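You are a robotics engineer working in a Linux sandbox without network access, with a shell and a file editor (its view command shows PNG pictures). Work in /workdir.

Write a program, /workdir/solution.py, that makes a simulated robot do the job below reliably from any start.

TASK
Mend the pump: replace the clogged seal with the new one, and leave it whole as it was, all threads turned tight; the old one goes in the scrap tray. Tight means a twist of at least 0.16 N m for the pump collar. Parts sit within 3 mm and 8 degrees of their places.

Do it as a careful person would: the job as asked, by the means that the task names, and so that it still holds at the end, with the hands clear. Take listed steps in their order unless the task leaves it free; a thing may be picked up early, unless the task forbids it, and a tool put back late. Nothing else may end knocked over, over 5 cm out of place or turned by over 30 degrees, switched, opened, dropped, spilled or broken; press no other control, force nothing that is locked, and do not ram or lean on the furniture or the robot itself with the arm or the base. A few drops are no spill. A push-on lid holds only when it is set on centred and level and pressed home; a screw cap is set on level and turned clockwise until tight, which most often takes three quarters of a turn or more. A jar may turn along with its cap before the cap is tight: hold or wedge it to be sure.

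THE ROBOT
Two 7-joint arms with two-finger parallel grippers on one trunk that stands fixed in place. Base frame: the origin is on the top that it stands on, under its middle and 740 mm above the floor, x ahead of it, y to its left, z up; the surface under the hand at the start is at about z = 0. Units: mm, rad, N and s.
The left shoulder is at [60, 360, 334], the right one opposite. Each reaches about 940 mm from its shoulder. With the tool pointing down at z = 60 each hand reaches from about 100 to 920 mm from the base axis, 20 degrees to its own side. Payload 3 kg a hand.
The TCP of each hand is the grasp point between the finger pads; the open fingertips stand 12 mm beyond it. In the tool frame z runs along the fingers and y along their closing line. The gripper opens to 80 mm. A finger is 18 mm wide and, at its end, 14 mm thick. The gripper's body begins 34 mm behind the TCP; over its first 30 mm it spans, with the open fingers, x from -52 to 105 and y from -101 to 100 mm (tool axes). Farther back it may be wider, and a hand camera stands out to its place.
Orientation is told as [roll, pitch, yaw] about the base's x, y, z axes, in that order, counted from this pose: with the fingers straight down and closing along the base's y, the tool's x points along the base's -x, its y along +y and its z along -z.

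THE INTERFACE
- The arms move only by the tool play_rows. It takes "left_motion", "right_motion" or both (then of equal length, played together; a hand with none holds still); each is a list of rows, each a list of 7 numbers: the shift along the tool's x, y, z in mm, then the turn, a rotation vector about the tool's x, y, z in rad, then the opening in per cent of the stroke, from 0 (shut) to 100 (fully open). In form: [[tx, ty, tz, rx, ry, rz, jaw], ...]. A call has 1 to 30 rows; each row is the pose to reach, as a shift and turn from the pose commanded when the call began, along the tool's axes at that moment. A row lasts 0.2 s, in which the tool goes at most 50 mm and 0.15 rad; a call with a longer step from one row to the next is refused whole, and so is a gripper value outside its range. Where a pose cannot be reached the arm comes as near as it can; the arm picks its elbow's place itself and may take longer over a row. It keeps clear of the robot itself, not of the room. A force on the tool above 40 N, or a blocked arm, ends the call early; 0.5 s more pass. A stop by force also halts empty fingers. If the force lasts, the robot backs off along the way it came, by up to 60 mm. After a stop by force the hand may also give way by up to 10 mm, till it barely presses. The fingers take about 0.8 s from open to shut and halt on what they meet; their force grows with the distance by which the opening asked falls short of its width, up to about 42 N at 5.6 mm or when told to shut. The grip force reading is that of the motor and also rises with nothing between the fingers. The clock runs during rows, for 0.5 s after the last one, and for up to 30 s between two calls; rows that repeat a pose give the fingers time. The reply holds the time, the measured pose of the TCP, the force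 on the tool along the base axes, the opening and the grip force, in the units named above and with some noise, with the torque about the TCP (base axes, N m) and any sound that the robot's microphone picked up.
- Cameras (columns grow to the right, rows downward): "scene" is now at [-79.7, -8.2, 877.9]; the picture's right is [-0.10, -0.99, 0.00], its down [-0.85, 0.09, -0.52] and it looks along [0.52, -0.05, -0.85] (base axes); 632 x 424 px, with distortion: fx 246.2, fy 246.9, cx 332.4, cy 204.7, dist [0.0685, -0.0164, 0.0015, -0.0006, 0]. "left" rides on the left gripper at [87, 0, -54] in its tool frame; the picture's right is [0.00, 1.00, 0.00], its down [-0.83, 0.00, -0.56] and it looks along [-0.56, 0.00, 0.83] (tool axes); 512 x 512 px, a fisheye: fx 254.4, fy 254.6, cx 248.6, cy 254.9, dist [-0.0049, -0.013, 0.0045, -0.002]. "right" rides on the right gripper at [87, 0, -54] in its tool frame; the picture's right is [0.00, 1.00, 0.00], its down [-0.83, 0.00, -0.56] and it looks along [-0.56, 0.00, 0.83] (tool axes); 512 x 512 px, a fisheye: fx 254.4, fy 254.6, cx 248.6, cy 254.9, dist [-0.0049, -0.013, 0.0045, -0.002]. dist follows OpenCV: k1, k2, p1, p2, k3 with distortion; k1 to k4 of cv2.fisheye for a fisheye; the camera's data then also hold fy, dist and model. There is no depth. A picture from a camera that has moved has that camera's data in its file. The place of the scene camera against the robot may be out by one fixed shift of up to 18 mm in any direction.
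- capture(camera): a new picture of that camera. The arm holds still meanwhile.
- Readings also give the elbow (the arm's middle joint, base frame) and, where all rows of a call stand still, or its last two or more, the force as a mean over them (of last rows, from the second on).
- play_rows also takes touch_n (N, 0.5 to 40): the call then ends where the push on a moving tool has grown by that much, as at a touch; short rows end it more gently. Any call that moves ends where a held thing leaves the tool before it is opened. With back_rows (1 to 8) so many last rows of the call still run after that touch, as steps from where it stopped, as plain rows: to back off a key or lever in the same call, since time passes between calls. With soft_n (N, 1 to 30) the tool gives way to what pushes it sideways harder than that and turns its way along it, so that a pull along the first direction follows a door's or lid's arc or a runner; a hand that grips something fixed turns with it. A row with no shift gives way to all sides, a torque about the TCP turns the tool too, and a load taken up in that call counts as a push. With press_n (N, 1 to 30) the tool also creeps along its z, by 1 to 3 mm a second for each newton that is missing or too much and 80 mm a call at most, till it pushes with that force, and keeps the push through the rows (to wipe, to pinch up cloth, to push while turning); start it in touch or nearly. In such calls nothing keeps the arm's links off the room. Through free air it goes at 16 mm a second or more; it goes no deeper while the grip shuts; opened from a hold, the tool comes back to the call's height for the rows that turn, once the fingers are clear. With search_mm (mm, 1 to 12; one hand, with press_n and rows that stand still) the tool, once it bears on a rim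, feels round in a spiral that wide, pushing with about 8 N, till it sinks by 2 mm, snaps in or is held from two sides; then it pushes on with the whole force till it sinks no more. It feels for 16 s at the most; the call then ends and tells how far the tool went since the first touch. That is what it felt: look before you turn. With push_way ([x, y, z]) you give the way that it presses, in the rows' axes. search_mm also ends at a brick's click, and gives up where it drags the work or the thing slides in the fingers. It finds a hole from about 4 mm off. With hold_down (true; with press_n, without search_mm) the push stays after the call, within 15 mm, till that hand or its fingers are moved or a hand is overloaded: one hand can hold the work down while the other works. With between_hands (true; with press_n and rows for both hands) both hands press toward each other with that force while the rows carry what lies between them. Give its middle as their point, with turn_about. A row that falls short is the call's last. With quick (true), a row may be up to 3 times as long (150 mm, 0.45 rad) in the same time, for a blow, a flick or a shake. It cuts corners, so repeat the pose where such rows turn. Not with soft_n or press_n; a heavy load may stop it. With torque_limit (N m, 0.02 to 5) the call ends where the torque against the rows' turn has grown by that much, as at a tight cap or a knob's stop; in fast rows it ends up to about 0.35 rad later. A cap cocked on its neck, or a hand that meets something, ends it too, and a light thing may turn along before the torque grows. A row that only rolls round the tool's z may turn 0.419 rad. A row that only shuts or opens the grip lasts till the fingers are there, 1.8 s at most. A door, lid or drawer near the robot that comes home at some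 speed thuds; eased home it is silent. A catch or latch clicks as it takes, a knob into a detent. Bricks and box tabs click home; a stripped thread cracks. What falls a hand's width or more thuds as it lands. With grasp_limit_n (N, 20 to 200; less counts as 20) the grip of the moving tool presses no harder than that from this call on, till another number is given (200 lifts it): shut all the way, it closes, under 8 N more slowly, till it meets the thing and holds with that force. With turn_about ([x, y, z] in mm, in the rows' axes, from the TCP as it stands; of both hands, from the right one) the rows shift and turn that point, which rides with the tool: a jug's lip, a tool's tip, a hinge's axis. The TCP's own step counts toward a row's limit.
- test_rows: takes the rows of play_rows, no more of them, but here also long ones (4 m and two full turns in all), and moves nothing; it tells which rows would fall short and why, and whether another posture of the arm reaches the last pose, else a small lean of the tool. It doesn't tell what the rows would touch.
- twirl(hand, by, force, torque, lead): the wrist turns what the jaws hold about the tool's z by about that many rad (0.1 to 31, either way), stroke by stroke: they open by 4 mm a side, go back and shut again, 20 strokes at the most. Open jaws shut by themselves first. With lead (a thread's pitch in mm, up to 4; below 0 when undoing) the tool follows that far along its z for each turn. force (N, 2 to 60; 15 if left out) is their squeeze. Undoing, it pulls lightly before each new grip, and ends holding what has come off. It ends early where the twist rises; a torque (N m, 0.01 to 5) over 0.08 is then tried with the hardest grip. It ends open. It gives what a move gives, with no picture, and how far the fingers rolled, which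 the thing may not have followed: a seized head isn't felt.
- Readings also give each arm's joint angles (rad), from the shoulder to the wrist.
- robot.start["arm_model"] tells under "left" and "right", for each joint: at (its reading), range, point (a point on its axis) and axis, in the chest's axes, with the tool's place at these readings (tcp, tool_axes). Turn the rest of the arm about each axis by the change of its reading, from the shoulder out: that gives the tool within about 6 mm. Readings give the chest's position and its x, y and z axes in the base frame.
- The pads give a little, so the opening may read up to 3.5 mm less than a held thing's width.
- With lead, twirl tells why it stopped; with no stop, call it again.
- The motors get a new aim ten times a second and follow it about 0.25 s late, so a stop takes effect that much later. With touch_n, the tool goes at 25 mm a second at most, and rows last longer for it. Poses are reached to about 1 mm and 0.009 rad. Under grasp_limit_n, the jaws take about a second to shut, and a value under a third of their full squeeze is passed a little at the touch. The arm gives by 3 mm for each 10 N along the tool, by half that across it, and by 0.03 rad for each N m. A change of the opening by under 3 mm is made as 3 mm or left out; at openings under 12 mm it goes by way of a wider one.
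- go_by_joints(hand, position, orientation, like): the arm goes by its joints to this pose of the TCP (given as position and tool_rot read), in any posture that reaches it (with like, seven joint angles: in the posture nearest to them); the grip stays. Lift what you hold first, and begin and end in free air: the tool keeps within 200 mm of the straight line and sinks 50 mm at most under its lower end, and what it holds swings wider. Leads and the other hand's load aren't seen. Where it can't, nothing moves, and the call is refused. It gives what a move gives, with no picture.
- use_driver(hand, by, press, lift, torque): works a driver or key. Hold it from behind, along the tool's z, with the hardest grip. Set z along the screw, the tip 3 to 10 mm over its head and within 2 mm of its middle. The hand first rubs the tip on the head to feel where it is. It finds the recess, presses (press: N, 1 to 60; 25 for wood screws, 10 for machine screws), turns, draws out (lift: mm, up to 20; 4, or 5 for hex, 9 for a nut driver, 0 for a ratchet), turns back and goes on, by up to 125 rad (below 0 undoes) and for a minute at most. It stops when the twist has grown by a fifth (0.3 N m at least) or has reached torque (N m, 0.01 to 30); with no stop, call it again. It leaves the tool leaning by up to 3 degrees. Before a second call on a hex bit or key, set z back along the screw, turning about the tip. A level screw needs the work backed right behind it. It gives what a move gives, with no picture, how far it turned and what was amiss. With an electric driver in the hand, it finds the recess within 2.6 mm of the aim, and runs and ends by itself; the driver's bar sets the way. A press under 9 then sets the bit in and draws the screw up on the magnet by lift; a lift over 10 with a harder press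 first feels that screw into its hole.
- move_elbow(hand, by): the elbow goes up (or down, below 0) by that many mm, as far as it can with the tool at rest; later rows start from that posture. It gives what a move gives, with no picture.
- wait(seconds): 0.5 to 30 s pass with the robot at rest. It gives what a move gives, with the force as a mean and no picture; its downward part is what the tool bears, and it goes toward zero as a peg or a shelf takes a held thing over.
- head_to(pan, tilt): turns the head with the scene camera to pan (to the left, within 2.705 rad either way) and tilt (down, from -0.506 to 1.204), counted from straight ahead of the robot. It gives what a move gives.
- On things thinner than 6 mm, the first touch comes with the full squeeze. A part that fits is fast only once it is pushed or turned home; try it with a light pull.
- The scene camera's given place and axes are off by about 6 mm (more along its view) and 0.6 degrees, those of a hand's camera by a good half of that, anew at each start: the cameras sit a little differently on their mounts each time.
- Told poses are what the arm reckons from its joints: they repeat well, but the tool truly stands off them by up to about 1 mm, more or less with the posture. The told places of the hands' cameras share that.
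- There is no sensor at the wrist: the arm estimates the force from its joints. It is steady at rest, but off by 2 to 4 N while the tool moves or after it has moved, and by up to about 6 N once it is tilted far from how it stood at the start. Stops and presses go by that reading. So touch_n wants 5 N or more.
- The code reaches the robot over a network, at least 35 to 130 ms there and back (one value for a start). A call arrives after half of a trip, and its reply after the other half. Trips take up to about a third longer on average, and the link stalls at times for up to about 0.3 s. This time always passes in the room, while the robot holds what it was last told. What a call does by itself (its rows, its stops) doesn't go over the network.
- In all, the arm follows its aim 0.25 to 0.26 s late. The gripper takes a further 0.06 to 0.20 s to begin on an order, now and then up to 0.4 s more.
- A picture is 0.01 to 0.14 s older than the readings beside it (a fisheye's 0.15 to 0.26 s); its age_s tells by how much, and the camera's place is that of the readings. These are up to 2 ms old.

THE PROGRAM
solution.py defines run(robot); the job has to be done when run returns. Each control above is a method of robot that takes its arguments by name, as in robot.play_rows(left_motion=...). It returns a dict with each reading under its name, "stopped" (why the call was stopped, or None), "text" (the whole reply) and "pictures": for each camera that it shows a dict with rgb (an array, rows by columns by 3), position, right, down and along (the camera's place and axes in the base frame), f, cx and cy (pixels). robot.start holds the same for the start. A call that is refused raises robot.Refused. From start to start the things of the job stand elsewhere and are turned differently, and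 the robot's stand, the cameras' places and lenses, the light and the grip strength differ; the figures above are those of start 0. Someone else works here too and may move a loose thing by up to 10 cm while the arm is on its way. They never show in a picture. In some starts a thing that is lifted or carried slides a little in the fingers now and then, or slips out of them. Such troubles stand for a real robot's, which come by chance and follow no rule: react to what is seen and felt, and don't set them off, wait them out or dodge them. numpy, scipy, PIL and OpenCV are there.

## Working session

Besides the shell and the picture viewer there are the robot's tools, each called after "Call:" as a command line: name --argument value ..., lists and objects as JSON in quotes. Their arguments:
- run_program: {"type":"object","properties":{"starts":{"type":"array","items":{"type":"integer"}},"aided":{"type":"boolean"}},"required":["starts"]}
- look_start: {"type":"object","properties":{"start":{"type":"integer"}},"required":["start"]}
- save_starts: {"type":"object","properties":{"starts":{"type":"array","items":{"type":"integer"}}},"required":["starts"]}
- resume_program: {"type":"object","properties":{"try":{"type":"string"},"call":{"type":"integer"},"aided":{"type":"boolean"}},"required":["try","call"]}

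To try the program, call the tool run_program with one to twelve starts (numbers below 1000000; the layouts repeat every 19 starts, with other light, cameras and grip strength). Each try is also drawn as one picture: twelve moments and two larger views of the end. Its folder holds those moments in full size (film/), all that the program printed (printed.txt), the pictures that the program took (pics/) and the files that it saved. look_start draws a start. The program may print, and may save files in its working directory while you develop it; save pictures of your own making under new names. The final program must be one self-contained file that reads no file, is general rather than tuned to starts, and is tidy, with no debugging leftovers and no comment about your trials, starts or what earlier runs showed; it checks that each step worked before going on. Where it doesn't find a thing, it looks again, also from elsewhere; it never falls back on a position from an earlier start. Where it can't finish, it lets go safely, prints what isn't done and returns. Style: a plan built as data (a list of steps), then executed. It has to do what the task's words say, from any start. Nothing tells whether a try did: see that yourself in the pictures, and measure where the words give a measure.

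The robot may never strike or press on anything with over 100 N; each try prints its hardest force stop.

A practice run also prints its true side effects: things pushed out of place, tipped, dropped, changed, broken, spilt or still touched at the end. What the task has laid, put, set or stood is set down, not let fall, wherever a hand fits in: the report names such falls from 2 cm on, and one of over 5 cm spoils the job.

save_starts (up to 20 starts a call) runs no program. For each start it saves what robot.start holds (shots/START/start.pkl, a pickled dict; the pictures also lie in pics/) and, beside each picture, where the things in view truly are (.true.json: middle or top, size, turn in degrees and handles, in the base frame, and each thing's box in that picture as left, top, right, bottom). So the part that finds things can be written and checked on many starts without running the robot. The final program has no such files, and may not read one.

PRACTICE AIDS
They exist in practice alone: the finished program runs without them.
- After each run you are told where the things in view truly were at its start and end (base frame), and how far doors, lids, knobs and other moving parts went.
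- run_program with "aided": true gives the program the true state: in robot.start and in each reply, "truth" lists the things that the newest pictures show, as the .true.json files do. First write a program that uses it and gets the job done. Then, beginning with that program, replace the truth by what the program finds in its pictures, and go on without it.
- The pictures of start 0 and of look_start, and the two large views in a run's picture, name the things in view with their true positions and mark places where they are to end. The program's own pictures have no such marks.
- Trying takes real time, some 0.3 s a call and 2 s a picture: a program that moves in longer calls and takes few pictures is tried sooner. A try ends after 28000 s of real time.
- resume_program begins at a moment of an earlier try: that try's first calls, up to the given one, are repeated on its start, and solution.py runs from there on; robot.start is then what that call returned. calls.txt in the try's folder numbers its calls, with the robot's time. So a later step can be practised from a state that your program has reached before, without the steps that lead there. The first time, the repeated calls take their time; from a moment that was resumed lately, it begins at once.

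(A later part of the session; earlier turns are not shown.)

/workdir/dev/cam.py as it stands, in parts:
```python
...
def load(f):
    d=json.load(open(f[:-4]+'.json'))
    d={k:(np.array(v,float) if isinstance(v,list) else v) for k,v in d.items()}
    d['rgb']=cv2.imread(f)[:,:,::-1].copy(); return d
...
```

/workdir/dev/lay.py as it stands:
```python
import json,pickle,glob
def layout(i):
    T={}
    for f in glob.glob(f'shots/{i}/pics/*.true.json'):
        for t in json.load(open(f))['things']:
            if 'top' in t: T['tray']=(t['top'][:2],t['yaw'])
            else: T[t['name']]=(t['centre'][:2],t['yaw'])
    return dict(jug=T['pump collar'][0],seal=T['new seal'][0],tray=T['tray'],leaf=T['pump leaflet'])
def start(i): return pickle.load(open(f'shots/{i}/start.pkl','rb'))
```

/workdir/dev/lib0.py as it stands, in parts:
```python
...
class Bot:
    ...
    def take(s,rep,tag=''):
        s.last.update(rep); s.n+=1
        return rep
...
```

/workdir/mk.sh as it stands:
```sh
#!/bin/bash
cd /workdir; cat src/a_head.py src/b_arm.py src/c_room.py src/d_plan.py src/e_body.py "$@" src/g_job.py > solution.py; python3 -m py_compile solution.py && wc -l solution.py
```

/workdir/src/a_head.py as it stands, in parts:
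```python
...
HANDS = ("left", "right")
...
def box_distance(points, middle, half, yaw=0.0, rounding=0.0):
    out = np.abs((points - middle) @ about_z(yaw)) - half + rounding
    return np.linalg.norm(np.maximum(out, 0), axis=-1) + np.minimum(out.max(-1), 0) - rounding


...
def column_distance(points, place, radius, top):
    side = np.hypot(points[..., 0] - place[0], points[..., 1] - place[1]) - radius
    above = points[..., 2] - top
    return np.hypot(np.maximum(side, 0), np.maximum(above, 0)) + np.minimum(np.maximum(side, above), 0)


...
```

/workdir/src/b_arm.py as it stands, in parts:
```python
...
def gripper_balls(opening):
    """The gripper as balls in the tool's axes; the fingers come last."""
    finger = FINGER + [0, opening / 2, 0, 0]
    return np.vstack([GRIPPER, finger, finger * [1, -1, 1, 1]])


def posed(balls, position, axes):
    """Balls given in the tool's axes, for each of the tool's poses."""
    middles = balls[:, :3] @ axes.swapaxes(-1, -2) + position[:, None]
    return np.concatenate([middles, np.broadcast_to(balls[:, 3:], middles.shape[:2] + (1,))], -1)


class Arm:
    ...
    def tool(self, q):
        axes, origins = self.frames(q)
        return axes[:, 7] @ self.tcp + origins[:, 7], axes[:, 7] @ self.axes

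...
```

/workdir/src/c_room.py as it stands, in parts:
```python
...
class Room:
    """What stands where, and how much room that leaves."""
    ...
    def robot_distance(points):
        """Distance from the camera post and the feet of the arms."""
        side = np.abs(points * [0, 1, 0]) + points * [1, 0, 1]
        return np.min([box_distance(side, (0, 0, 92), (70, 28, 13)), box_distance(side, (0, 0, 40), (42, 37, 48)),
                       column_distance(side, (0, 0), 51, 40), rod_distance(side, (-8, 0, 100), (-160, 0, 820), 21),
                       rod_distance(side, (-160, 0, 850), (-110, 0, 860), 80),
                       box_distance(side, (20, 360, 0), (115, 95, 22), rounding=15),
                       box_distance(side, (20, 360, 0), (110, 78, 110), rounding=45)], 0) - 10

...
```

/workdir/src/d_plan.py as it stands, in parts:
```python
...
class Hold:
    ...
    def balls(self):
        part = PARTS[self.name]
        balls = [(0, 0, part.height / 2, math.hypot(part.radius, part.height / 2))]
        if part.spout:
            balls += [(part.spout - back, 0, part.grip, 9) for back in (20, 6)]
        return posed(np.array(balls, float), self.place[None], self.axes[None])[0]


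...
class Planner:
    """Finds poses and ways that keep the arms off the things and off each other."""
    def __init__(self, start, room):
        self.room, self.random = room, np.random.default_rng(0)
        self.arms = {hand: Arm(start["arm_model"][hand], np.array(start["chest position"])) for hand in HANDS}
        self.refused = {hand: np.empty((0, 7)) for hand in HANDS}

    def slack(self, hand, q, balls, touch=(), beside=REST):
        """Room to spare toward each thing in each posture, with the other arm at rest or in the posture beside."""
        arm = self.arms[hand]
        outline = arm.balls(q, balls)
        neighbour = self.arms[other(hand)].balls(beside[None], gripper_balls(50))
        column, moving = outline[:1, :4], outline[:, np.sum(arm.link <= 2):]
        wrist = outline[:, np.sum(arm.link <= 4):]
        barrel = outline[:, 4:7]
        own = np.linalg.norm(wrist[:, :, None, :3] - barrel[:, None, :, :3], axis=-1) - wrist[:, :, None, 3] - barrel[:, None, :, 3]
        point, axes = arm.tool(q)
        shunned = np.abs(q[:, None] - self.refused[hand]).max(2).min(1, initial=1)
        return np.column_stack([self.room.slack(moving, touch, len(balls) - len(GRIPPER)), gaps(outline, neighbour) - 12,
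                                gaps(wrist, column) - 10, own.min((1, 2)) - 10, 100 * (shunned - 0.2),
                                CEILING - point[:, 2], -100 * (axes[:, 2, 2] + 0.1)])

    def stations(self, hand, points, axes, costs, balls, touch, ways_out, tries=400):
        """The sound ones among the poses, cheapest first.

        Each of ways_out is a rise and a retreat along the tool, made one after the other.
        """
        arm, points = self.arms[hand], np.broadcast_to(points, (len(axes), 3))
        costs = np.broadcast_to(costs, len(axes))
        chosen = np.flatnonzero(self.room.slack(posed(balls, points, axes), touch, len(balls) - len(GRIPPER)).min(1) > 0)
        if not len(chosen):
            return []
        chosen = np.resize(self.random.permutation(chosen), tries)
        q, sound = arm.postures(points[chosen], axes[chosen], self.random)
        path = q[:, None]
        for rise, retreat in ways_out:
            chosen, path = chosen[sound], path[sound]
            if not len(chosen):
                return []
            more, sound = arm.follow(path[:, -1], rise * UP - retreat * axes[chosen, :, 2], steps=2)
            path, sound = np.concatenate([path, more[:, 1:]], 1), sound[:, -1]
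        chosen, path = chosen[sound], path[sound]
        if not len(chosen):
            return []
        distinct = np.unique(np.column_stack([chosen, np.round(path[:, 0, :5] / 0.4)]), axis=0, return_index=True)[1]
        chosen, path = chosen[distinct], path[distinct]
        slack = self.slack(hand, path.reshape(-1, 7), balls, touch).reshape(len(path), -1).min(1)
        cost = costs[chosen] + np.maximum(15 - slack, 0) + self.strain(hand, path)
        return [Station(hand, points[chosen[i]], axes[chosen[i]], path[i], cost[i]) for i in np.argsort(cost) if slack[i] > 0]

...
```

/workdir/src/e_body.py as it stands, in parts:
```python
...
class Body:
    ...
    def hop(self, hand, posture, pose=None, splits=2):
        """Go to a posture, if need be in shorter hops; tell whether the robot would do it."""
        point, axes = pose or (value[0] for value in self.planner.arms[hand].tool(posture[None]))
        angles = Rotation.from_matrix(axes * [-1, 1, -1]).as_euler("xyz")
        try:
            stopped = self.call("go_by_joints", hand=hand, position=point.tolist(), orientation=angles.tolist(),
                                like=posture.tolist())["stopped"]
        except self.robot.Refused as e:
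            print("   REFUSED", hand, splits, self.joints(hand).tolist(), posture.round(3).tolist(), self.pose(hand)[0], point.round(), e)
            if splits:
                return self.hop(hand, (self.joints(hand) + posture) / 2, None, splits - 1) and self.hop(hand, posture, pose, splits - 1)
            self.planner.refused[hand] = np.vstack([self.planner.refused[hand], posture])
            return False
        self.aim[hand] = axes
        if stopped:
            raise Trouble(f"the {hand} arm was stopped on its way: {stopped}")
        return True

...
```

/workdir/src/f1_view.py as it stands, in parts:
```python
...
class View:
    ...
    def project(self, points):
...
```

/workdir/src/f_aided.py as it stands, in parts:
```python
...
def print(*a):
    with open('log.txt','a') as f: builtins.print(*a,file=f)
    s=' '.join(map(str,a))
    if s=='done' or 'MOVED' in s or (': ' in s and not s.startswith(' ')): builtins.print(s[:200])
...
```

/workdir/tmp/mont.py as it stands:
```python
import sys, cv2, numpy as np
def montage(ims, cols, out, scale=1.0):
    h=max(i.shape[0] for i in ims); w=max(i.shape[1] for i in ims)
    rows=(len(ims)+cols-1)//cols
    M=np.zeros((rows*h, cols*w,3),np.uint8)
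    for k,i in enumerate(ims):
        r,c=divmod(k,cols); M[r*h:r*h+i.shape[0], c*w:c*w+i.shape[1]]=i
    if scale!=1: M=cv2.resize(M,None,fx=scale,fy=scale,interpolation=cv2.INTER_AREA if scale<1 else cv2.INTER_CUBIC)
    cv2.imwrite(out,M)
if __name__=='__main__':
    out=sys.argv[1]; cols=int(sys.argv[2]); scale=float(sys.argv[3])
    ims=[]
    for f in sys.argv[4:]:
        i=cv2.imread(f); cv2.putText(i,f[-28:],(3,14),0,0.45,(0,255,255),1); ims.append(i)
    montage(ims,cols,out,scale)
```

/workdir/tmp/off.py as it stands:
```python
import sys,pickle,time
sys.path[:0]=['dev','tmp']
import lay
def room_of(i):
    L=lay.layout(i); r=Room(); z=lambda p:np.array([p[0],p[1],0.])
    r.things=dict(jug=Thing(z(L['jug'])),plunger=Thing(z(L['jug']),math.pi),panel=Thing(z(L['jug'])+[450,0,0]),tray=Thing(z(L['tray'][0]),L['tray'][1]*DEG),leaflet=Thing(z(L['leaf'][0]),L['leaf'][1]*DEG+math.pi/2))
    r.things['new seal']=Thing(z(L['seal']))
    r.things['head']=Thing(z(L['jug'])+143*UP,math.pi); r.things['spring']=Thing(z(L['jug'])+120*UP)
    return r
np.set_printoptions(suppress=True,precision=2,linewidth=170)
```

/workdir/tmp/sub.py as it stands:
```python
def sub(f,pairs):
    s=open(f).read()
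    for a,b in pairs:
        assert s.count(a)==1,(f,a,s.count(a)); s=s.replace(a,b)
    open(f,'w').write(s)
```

```bash
cd /workdir; export OMP_NUM_THREADS=1; cat > tmp/k2.py <<'E'
exec(''.join(open(f).read() for f in ('src/a_head.py','src/b_arm.py','src/c_room.py','src/d_plan.py','tmp/off.py')))
s=lay.start(8); P=Planner(s,Room()); arm=P.arms['right']
Z=np.load('tmp/probe.npz'); A,q=Z['A'],Z['q']
B=arm.balls(q,gripper_balls(40))[:,14:]; S=P.slack('right',q,gripper_balls(40))[:,1:5].min(1)
pts=B[...,:3].copy(); pts[...,1]=np.abs(pts[...,1])
def f(p,kind):
    d=column_distance(pts,(p[0],360),p[1],p[2]) if kind==0 else box_distance(pts,(p[0],360,0),(p[1],p[3],p[2]),rounding=p[4])
    return (d-B[...,3]).min(1)
m=(A[:,0]!=1)&(A[:,6]==2)&(A[:,3]<125)&(S>-5); fr=(A[:,0]!=1)&(A[:,6]==0)
for kind,p0 in ((0,[60,105,145]),(1,[60,105,145,100,10])):
    r=optimize.least_squares(lambda p:np.r_[f(p,kind)[m],np.minimum(f(p,kind)[fr],0)],p0,loss='soft_l1',f_scale=3)
    print(r.x,m.sum(),np.percentile(f(r.x,kind)[m],[0,5,25,50,75,95,100]).round(),np.percentile(f(r.x,kind)[fr],[0,5]).round())
for name,q,h in (('A',[1.243, 0.53, 0.07, 1.945, 0.008, 0.66, -2.5],'right'),('B',[1.06, 0.772, 0.236, 1.731, -0.171, 0.371, 0.04],'right'),('spring',[1.021, 0.61, 0.31, 1.91, 0.067, 0.77, 0.95],'right'),('13',[0.83,-0.025,0.5,2.68,0.19,0.22,-2.5],'right')):
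    b=P.arms[h].balls(np.array([q]),gripper_balls(30))[0,14:]; p=b[:,:3].copy(); p[:,1]=abs(p[:,1]); print(name,(column_distance(p,(60,360),105,145)-b[:,3]).min(),P.slack(h,np.array([q]),gripper_balls(30)))
E
python3 tmp/k2.py
```

```text
[ 60.37 100.31 152.01] 31 [-9. -4. -1. -0.  2. 14. 52.] [-7.  9.]
[-17031.71  17192.73    215.77    100.29     95.06] 31 [-17. -13.  -2.   1.   3.  15.  51.] [-5.  8.]
A 2.4685698542809256 [[ 93.91  52.14  21.36 357.96 334.1   80.   451.28  89.92]]
B -4.1694529451295494 [[ 65.73  39.19  29.56 373.45 351.01  80.   478.85  85.46]]
spring -8.52942259921214 [[ 68.39  34.87  24.57 364.85 331.22  80.   477.34  86.78]]
13 136.64129567316482 [[154.54  47.08 120.12 211.81 174.76  80.   386.88  86.41]]
```

```bash
cd /workdir; export OMP_NUM_THREADS=1; python3 - <<'E'
exec(open('tmp/sub.py').read())
sub('src/c_room.py',[("""                       box_distance(side, (20, 360, 0), (110, 78, 110), rounding=45)], 0) - 10""","""                       column_distance(side, (60, 360), 96, 147),
                       box_distance(side, (20, 360, 0), (110, 78, 110), rounding=45)], 0) - 10""")])
sub('src/d_plan.py',[
("self.refused = {hand: np.empty((0, 7)) for hand in HANDS}","self.refused = {hand: np.empty((0, 3, 3)) for hand in HANDS}"),
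("""        shunned = np.abs(q[:, None] - self.refused[hand]).max(2).min(1, initial=1)
""","""        shunned = np.abs(self.marks(hand, q)[:, None] - self.refused[hand]).max((2, 3)).min(1, initial=100)
"""),
("100 * (shunned - 0.2),","shunned - 25,"),
('''    def stations(self,''','''    def marks(self, hand, q):
        """Three points on the tool that tell its pose in each posture."""
        return posed(np.array([(0, 0, 0, 0), (0, 80, -60, 0), (80, 0, -60, 0)], float), *self.arms[hand].tool(q))[..., :3]

    def shun(self, hand, posture):
        """Keep away from a pose that the robot would not take."""
        self.refused[hand] = np.vstack([self.refused[hand], self.marks(hand, posture[None])])

    def stations(self,'''),
])
sub('src/e_body.py',[("self.planner.refused[hand] = np.vstack([self.planner.refused[hand], posture])","self.planner.shun(hand, posture)")])
E
cat > dev/looks.py <<'E'
import json,glob,os,numpy as np,cv2
from cam import load
def looks(pattern,kind=None):
    out=[]
    for d in sorted(glob.glob('/workdir/runs/'+pattern)):
        if not os.path.exists(d+'/looks.json'): continue
        L=json.load(open(d+'/looks.json')); F=[f for f in sorted(glob.glob(d+'/pics/*.png'),key=lambda f:int(os.path.basename(f).split('_')[0])) if not os.path.basename(f).startswith('000_')]
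        for l,f in zip(L,F):
            assert l['cam'] in f,(l['cam'],f)
            l['file']=f; l['run']=os.path.basename(d); l['T']={t['name']:dict(t,centre=t.get('centre') or t['top']) for t in l['truth']}
            if kind is None or l['what'][0] in kind: out.append(l)
    return out
E
python3 - <<'E'
import sys; sys.path.insert(0,'/workdir/dev')
from looks import *
import collections
L=looks('02[0-3]*'); print(collections.Counter((l['what'][0],str(l['what'][1])[:12] if l['what'][0] in('part','held') else '') for l in L))
P=[l for l in looks('023_start103') if l['cam']!='scene']
for l in P: print(l['file'][-14:],str(l['what'])[:100])
import os
os.system('cd /workdir; python3 tmp/mont.py tmp/m1.png 5 0.75 '+' '.join(l['file'] for l in P[:20]))
E
```

```text
Counter({('glance', ''): 390, ('pump', ''): 186, ('fingers', ''): 46, ('debug', ''): 24, ('held', 'head'): 21, ('held', 'spring'): 21, ('held', 'collar'): 19, ('part', 'new seal'): 19, ('part', 'collar'): 19, ('tray', ''): 18, ('held', 'old seal'): 17, ('part', 'spring'): 16, ('part', 'head'): 16})
s/009_left.png ['fingers']
/012_right.png ['fingers']
/022_right.png ['pump', None, ['old seal', 'collar', 'spring', 'head']]
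/049_right.png ['pump', None, ['old seal', 'collar', 'spring', 'head']]
/082_right.png ['held', 'head', [4.74850018383541, -0.0, 18.70879129159866], [[0.8351032657454782, 0.48529877032845
/094_right.png ['pump', None, ['old seal', 'collar', 'spring']]
/104_right.png ['held', 'spring', [0.3625792714132938, -0.0, 16.400305053434145], [[0.9062050466467758, -0.42283851
/115_right.png ['pump', None, ['old seal', 'collar']]
/148_right.png ['held', 'collar', [-0.18745096661893865, 0.0, 40.999876720514855], [[-0.440161069961727, -0.8979166
s/166_left.png ['pump', None, ['old seal']]
s/177_left.png ['tray']
s/179_left.png ['held', 'old seal', [-4.783629056016606, 0.0, 19.010364174257464], [[0.4077683264630884, -0.8747162
s/189_left.png ['part', 'new seal', [241.49257644263753, -75.9086202456599, 0.0], -3.1109905103905026e-07]
s/192_left.png ['part', 'new seal', [236.0, -75.0, 0.0], -0.6806784082777885]
s/205_left.png ['pump', ['new seal', [-5.578057353250341, -0.0, 19.417747344784722], [[-0.9487970740971265, 0.18082
/223_right.png ['part', 'collar', [180.41690025219893, 195.55863531745067, 0.0], -2.9670223191292444]
/236_right.png ['pump', ['collar', [0.23810582518937537, -0.0, 41.099605987851675], [[0.5445775833077081, 0.8387080
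/247_right.png ['pump', None, ['new seal', 'collar']]
/284_right.png ['part', 'spring', [285.10957527432123, 150.80971361384337, 0.0], -2.6210164307171944]
/294_right.png ['pump', ['spring', [0.0691985650385368, 0.0, 15.900170197367608], [[0.8635128618774957, -0.50432285
/305_right.png ['part', 'head', [254.49341342425652, 225.84812197821026, 0.0], 2.4406869495460595]
/316_right.png ['pump', ['head', [0.10613430879060866, 0.0, 18.99993124267606], [[0.941368753715837, 0.337379414795
```

View /workdir/tmp/m1.png

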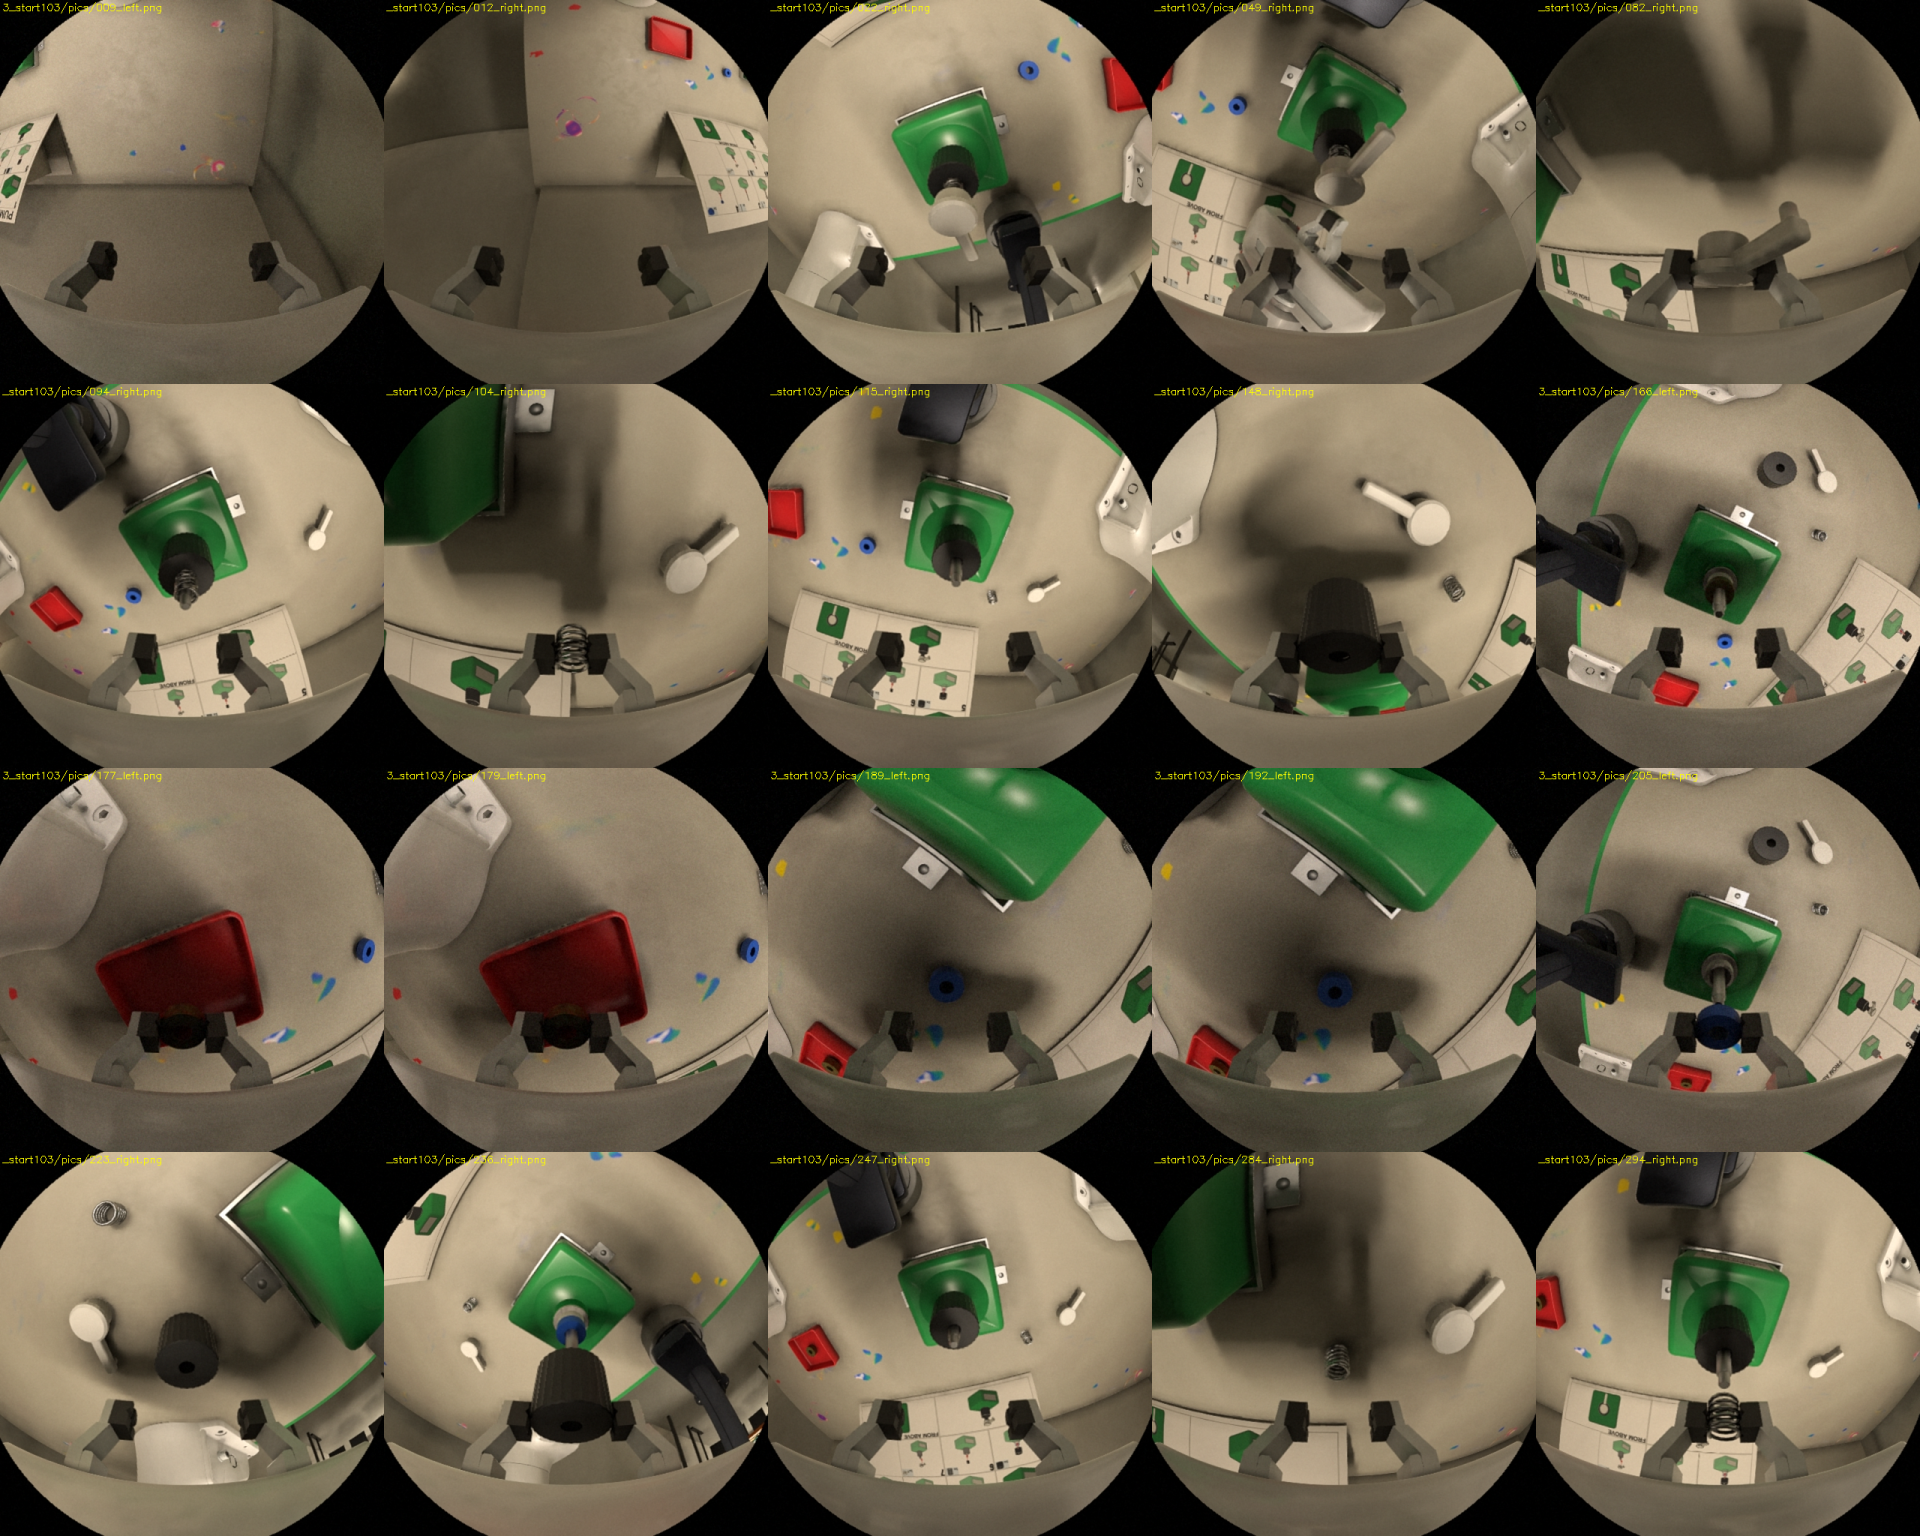

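```bash
cd /workdir; export OMP_NUM_THREADS=1; cat > tmp/z1.py <<'E'
import sys; sys.path.insert(0,'/workdir/dev')
from looks import *; from cam import *
NAMES={'head':'pump head','spring':'pump spring','collar':'pump collar','old seal':'clogged seal','new seal':'new seal'}
rows=[]
for name in ('head','spring','collar','new seal'):
    L=[l for l in looks('02[23]*',['part']) if l['what'][1]==name and NAMES[name] in l['T']]; row=[]
    for l in L[::2][:7]:
        c=load(l['file']); u,v=project(c,l['T'][NAMES[name]]['centre']); h={'head':75,'collar':65}.get(name,35)
        im=cv2.getRectSubPix(c['rgb'],(2*h,2*h),(float(u),float(v))).astype(np.float32); im=np.clip(im*230/np.percentile(im,99),0,255).astype(np.uint8)
        row.append(cv2.resize(im,(270,270),interpolation=cv2.INTER_CUBIC)[:,:,::-1])
    rows.append(np.hstack(row))
cv2.imwrite('tmp/m1.png',np.vstack(rows))
E
python3 tmp/z1.py
```

```text
(no output)
```

View /workdir/tmp/m1.png

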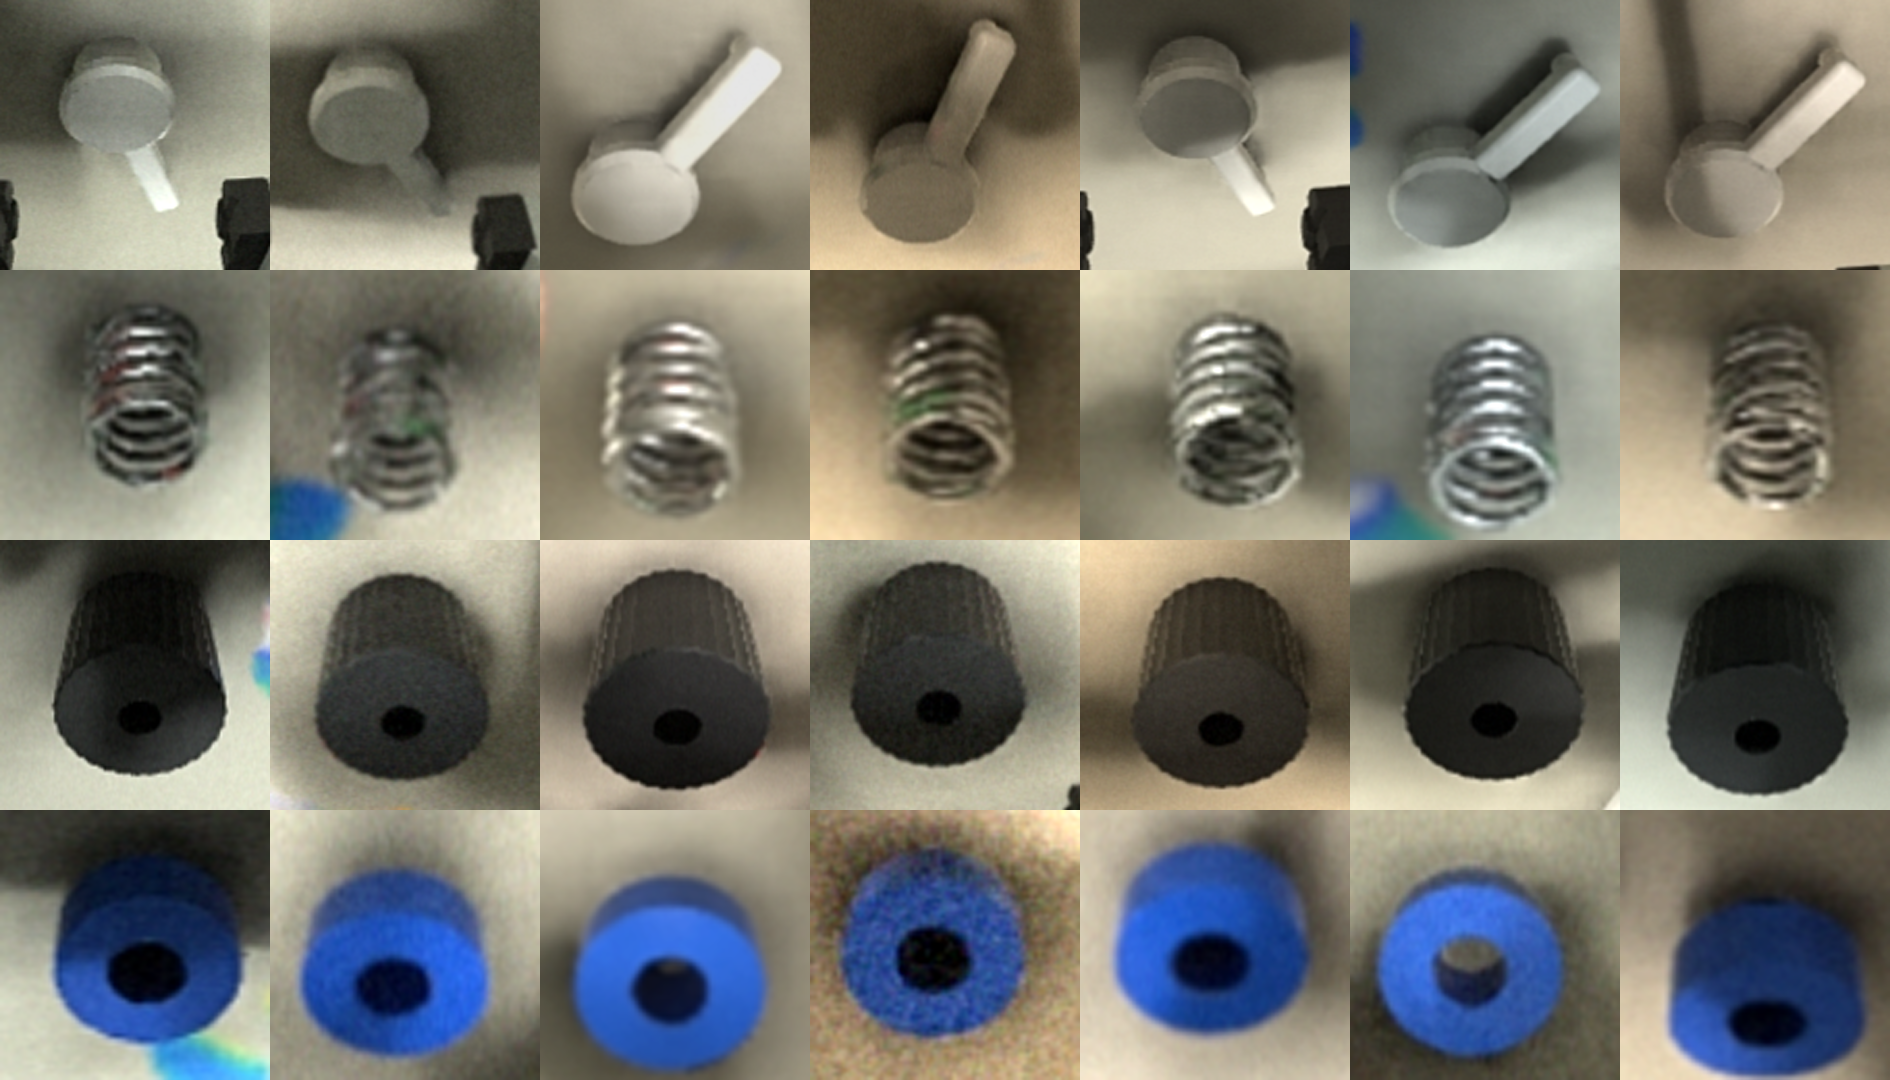

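```bash
cd /workdir; export OMP_NUM_THREADS=1; cat > tmp/z2.py <<'E'
import sys; sys.path.insert(0,'/workdir/dev')
from looks import *; from cam import *
L=looks('02[23]*',['fingers']); rows=[]
for k in range(3):
    row=[]
    for l in L[k*11:k*11+3]:
        c=load(l['file']); h=l['cam']; p=np.array(l['now'][h+'_position'])
        from scipy.spatial.transform import Rotation
        R=Rotation.from_euler('xyz',l['now'][h+'_tool_rot']).as_matrix()*[-1,1,-1]
        if k==0: print((c['position']-p)@R,l['now'][h+'_gripper_width'])
        for s in (-1,1):
            u,v=project(c,p+R@[0,s*47,0]); im=cv2.getRectSubPix(c['rgb'],(80,100),(float(u),float(v))).astype(np.float32); im=np.clip(255*(im/np.percentile(im,99))**0.6,0,255).astype(np.uint8)
            row.append(cv2.resize(im,(320,400),interpolation=cv2.INTER_CUBIC)[:,:,::-1])
    rows.append(np.hstack(row))
cv2.imwrite('tmp/m1.png',np.vstack(rows))
E
python3 tmp/z2.py
```

```text
[ 86.03920587   0.53441117 -53.65835869] 80.0
[ 86.98102462  -0.57663806 -53.95191233] 80.0
[ 87.20132432   0.25181631 -53.70061103] 80.1
```

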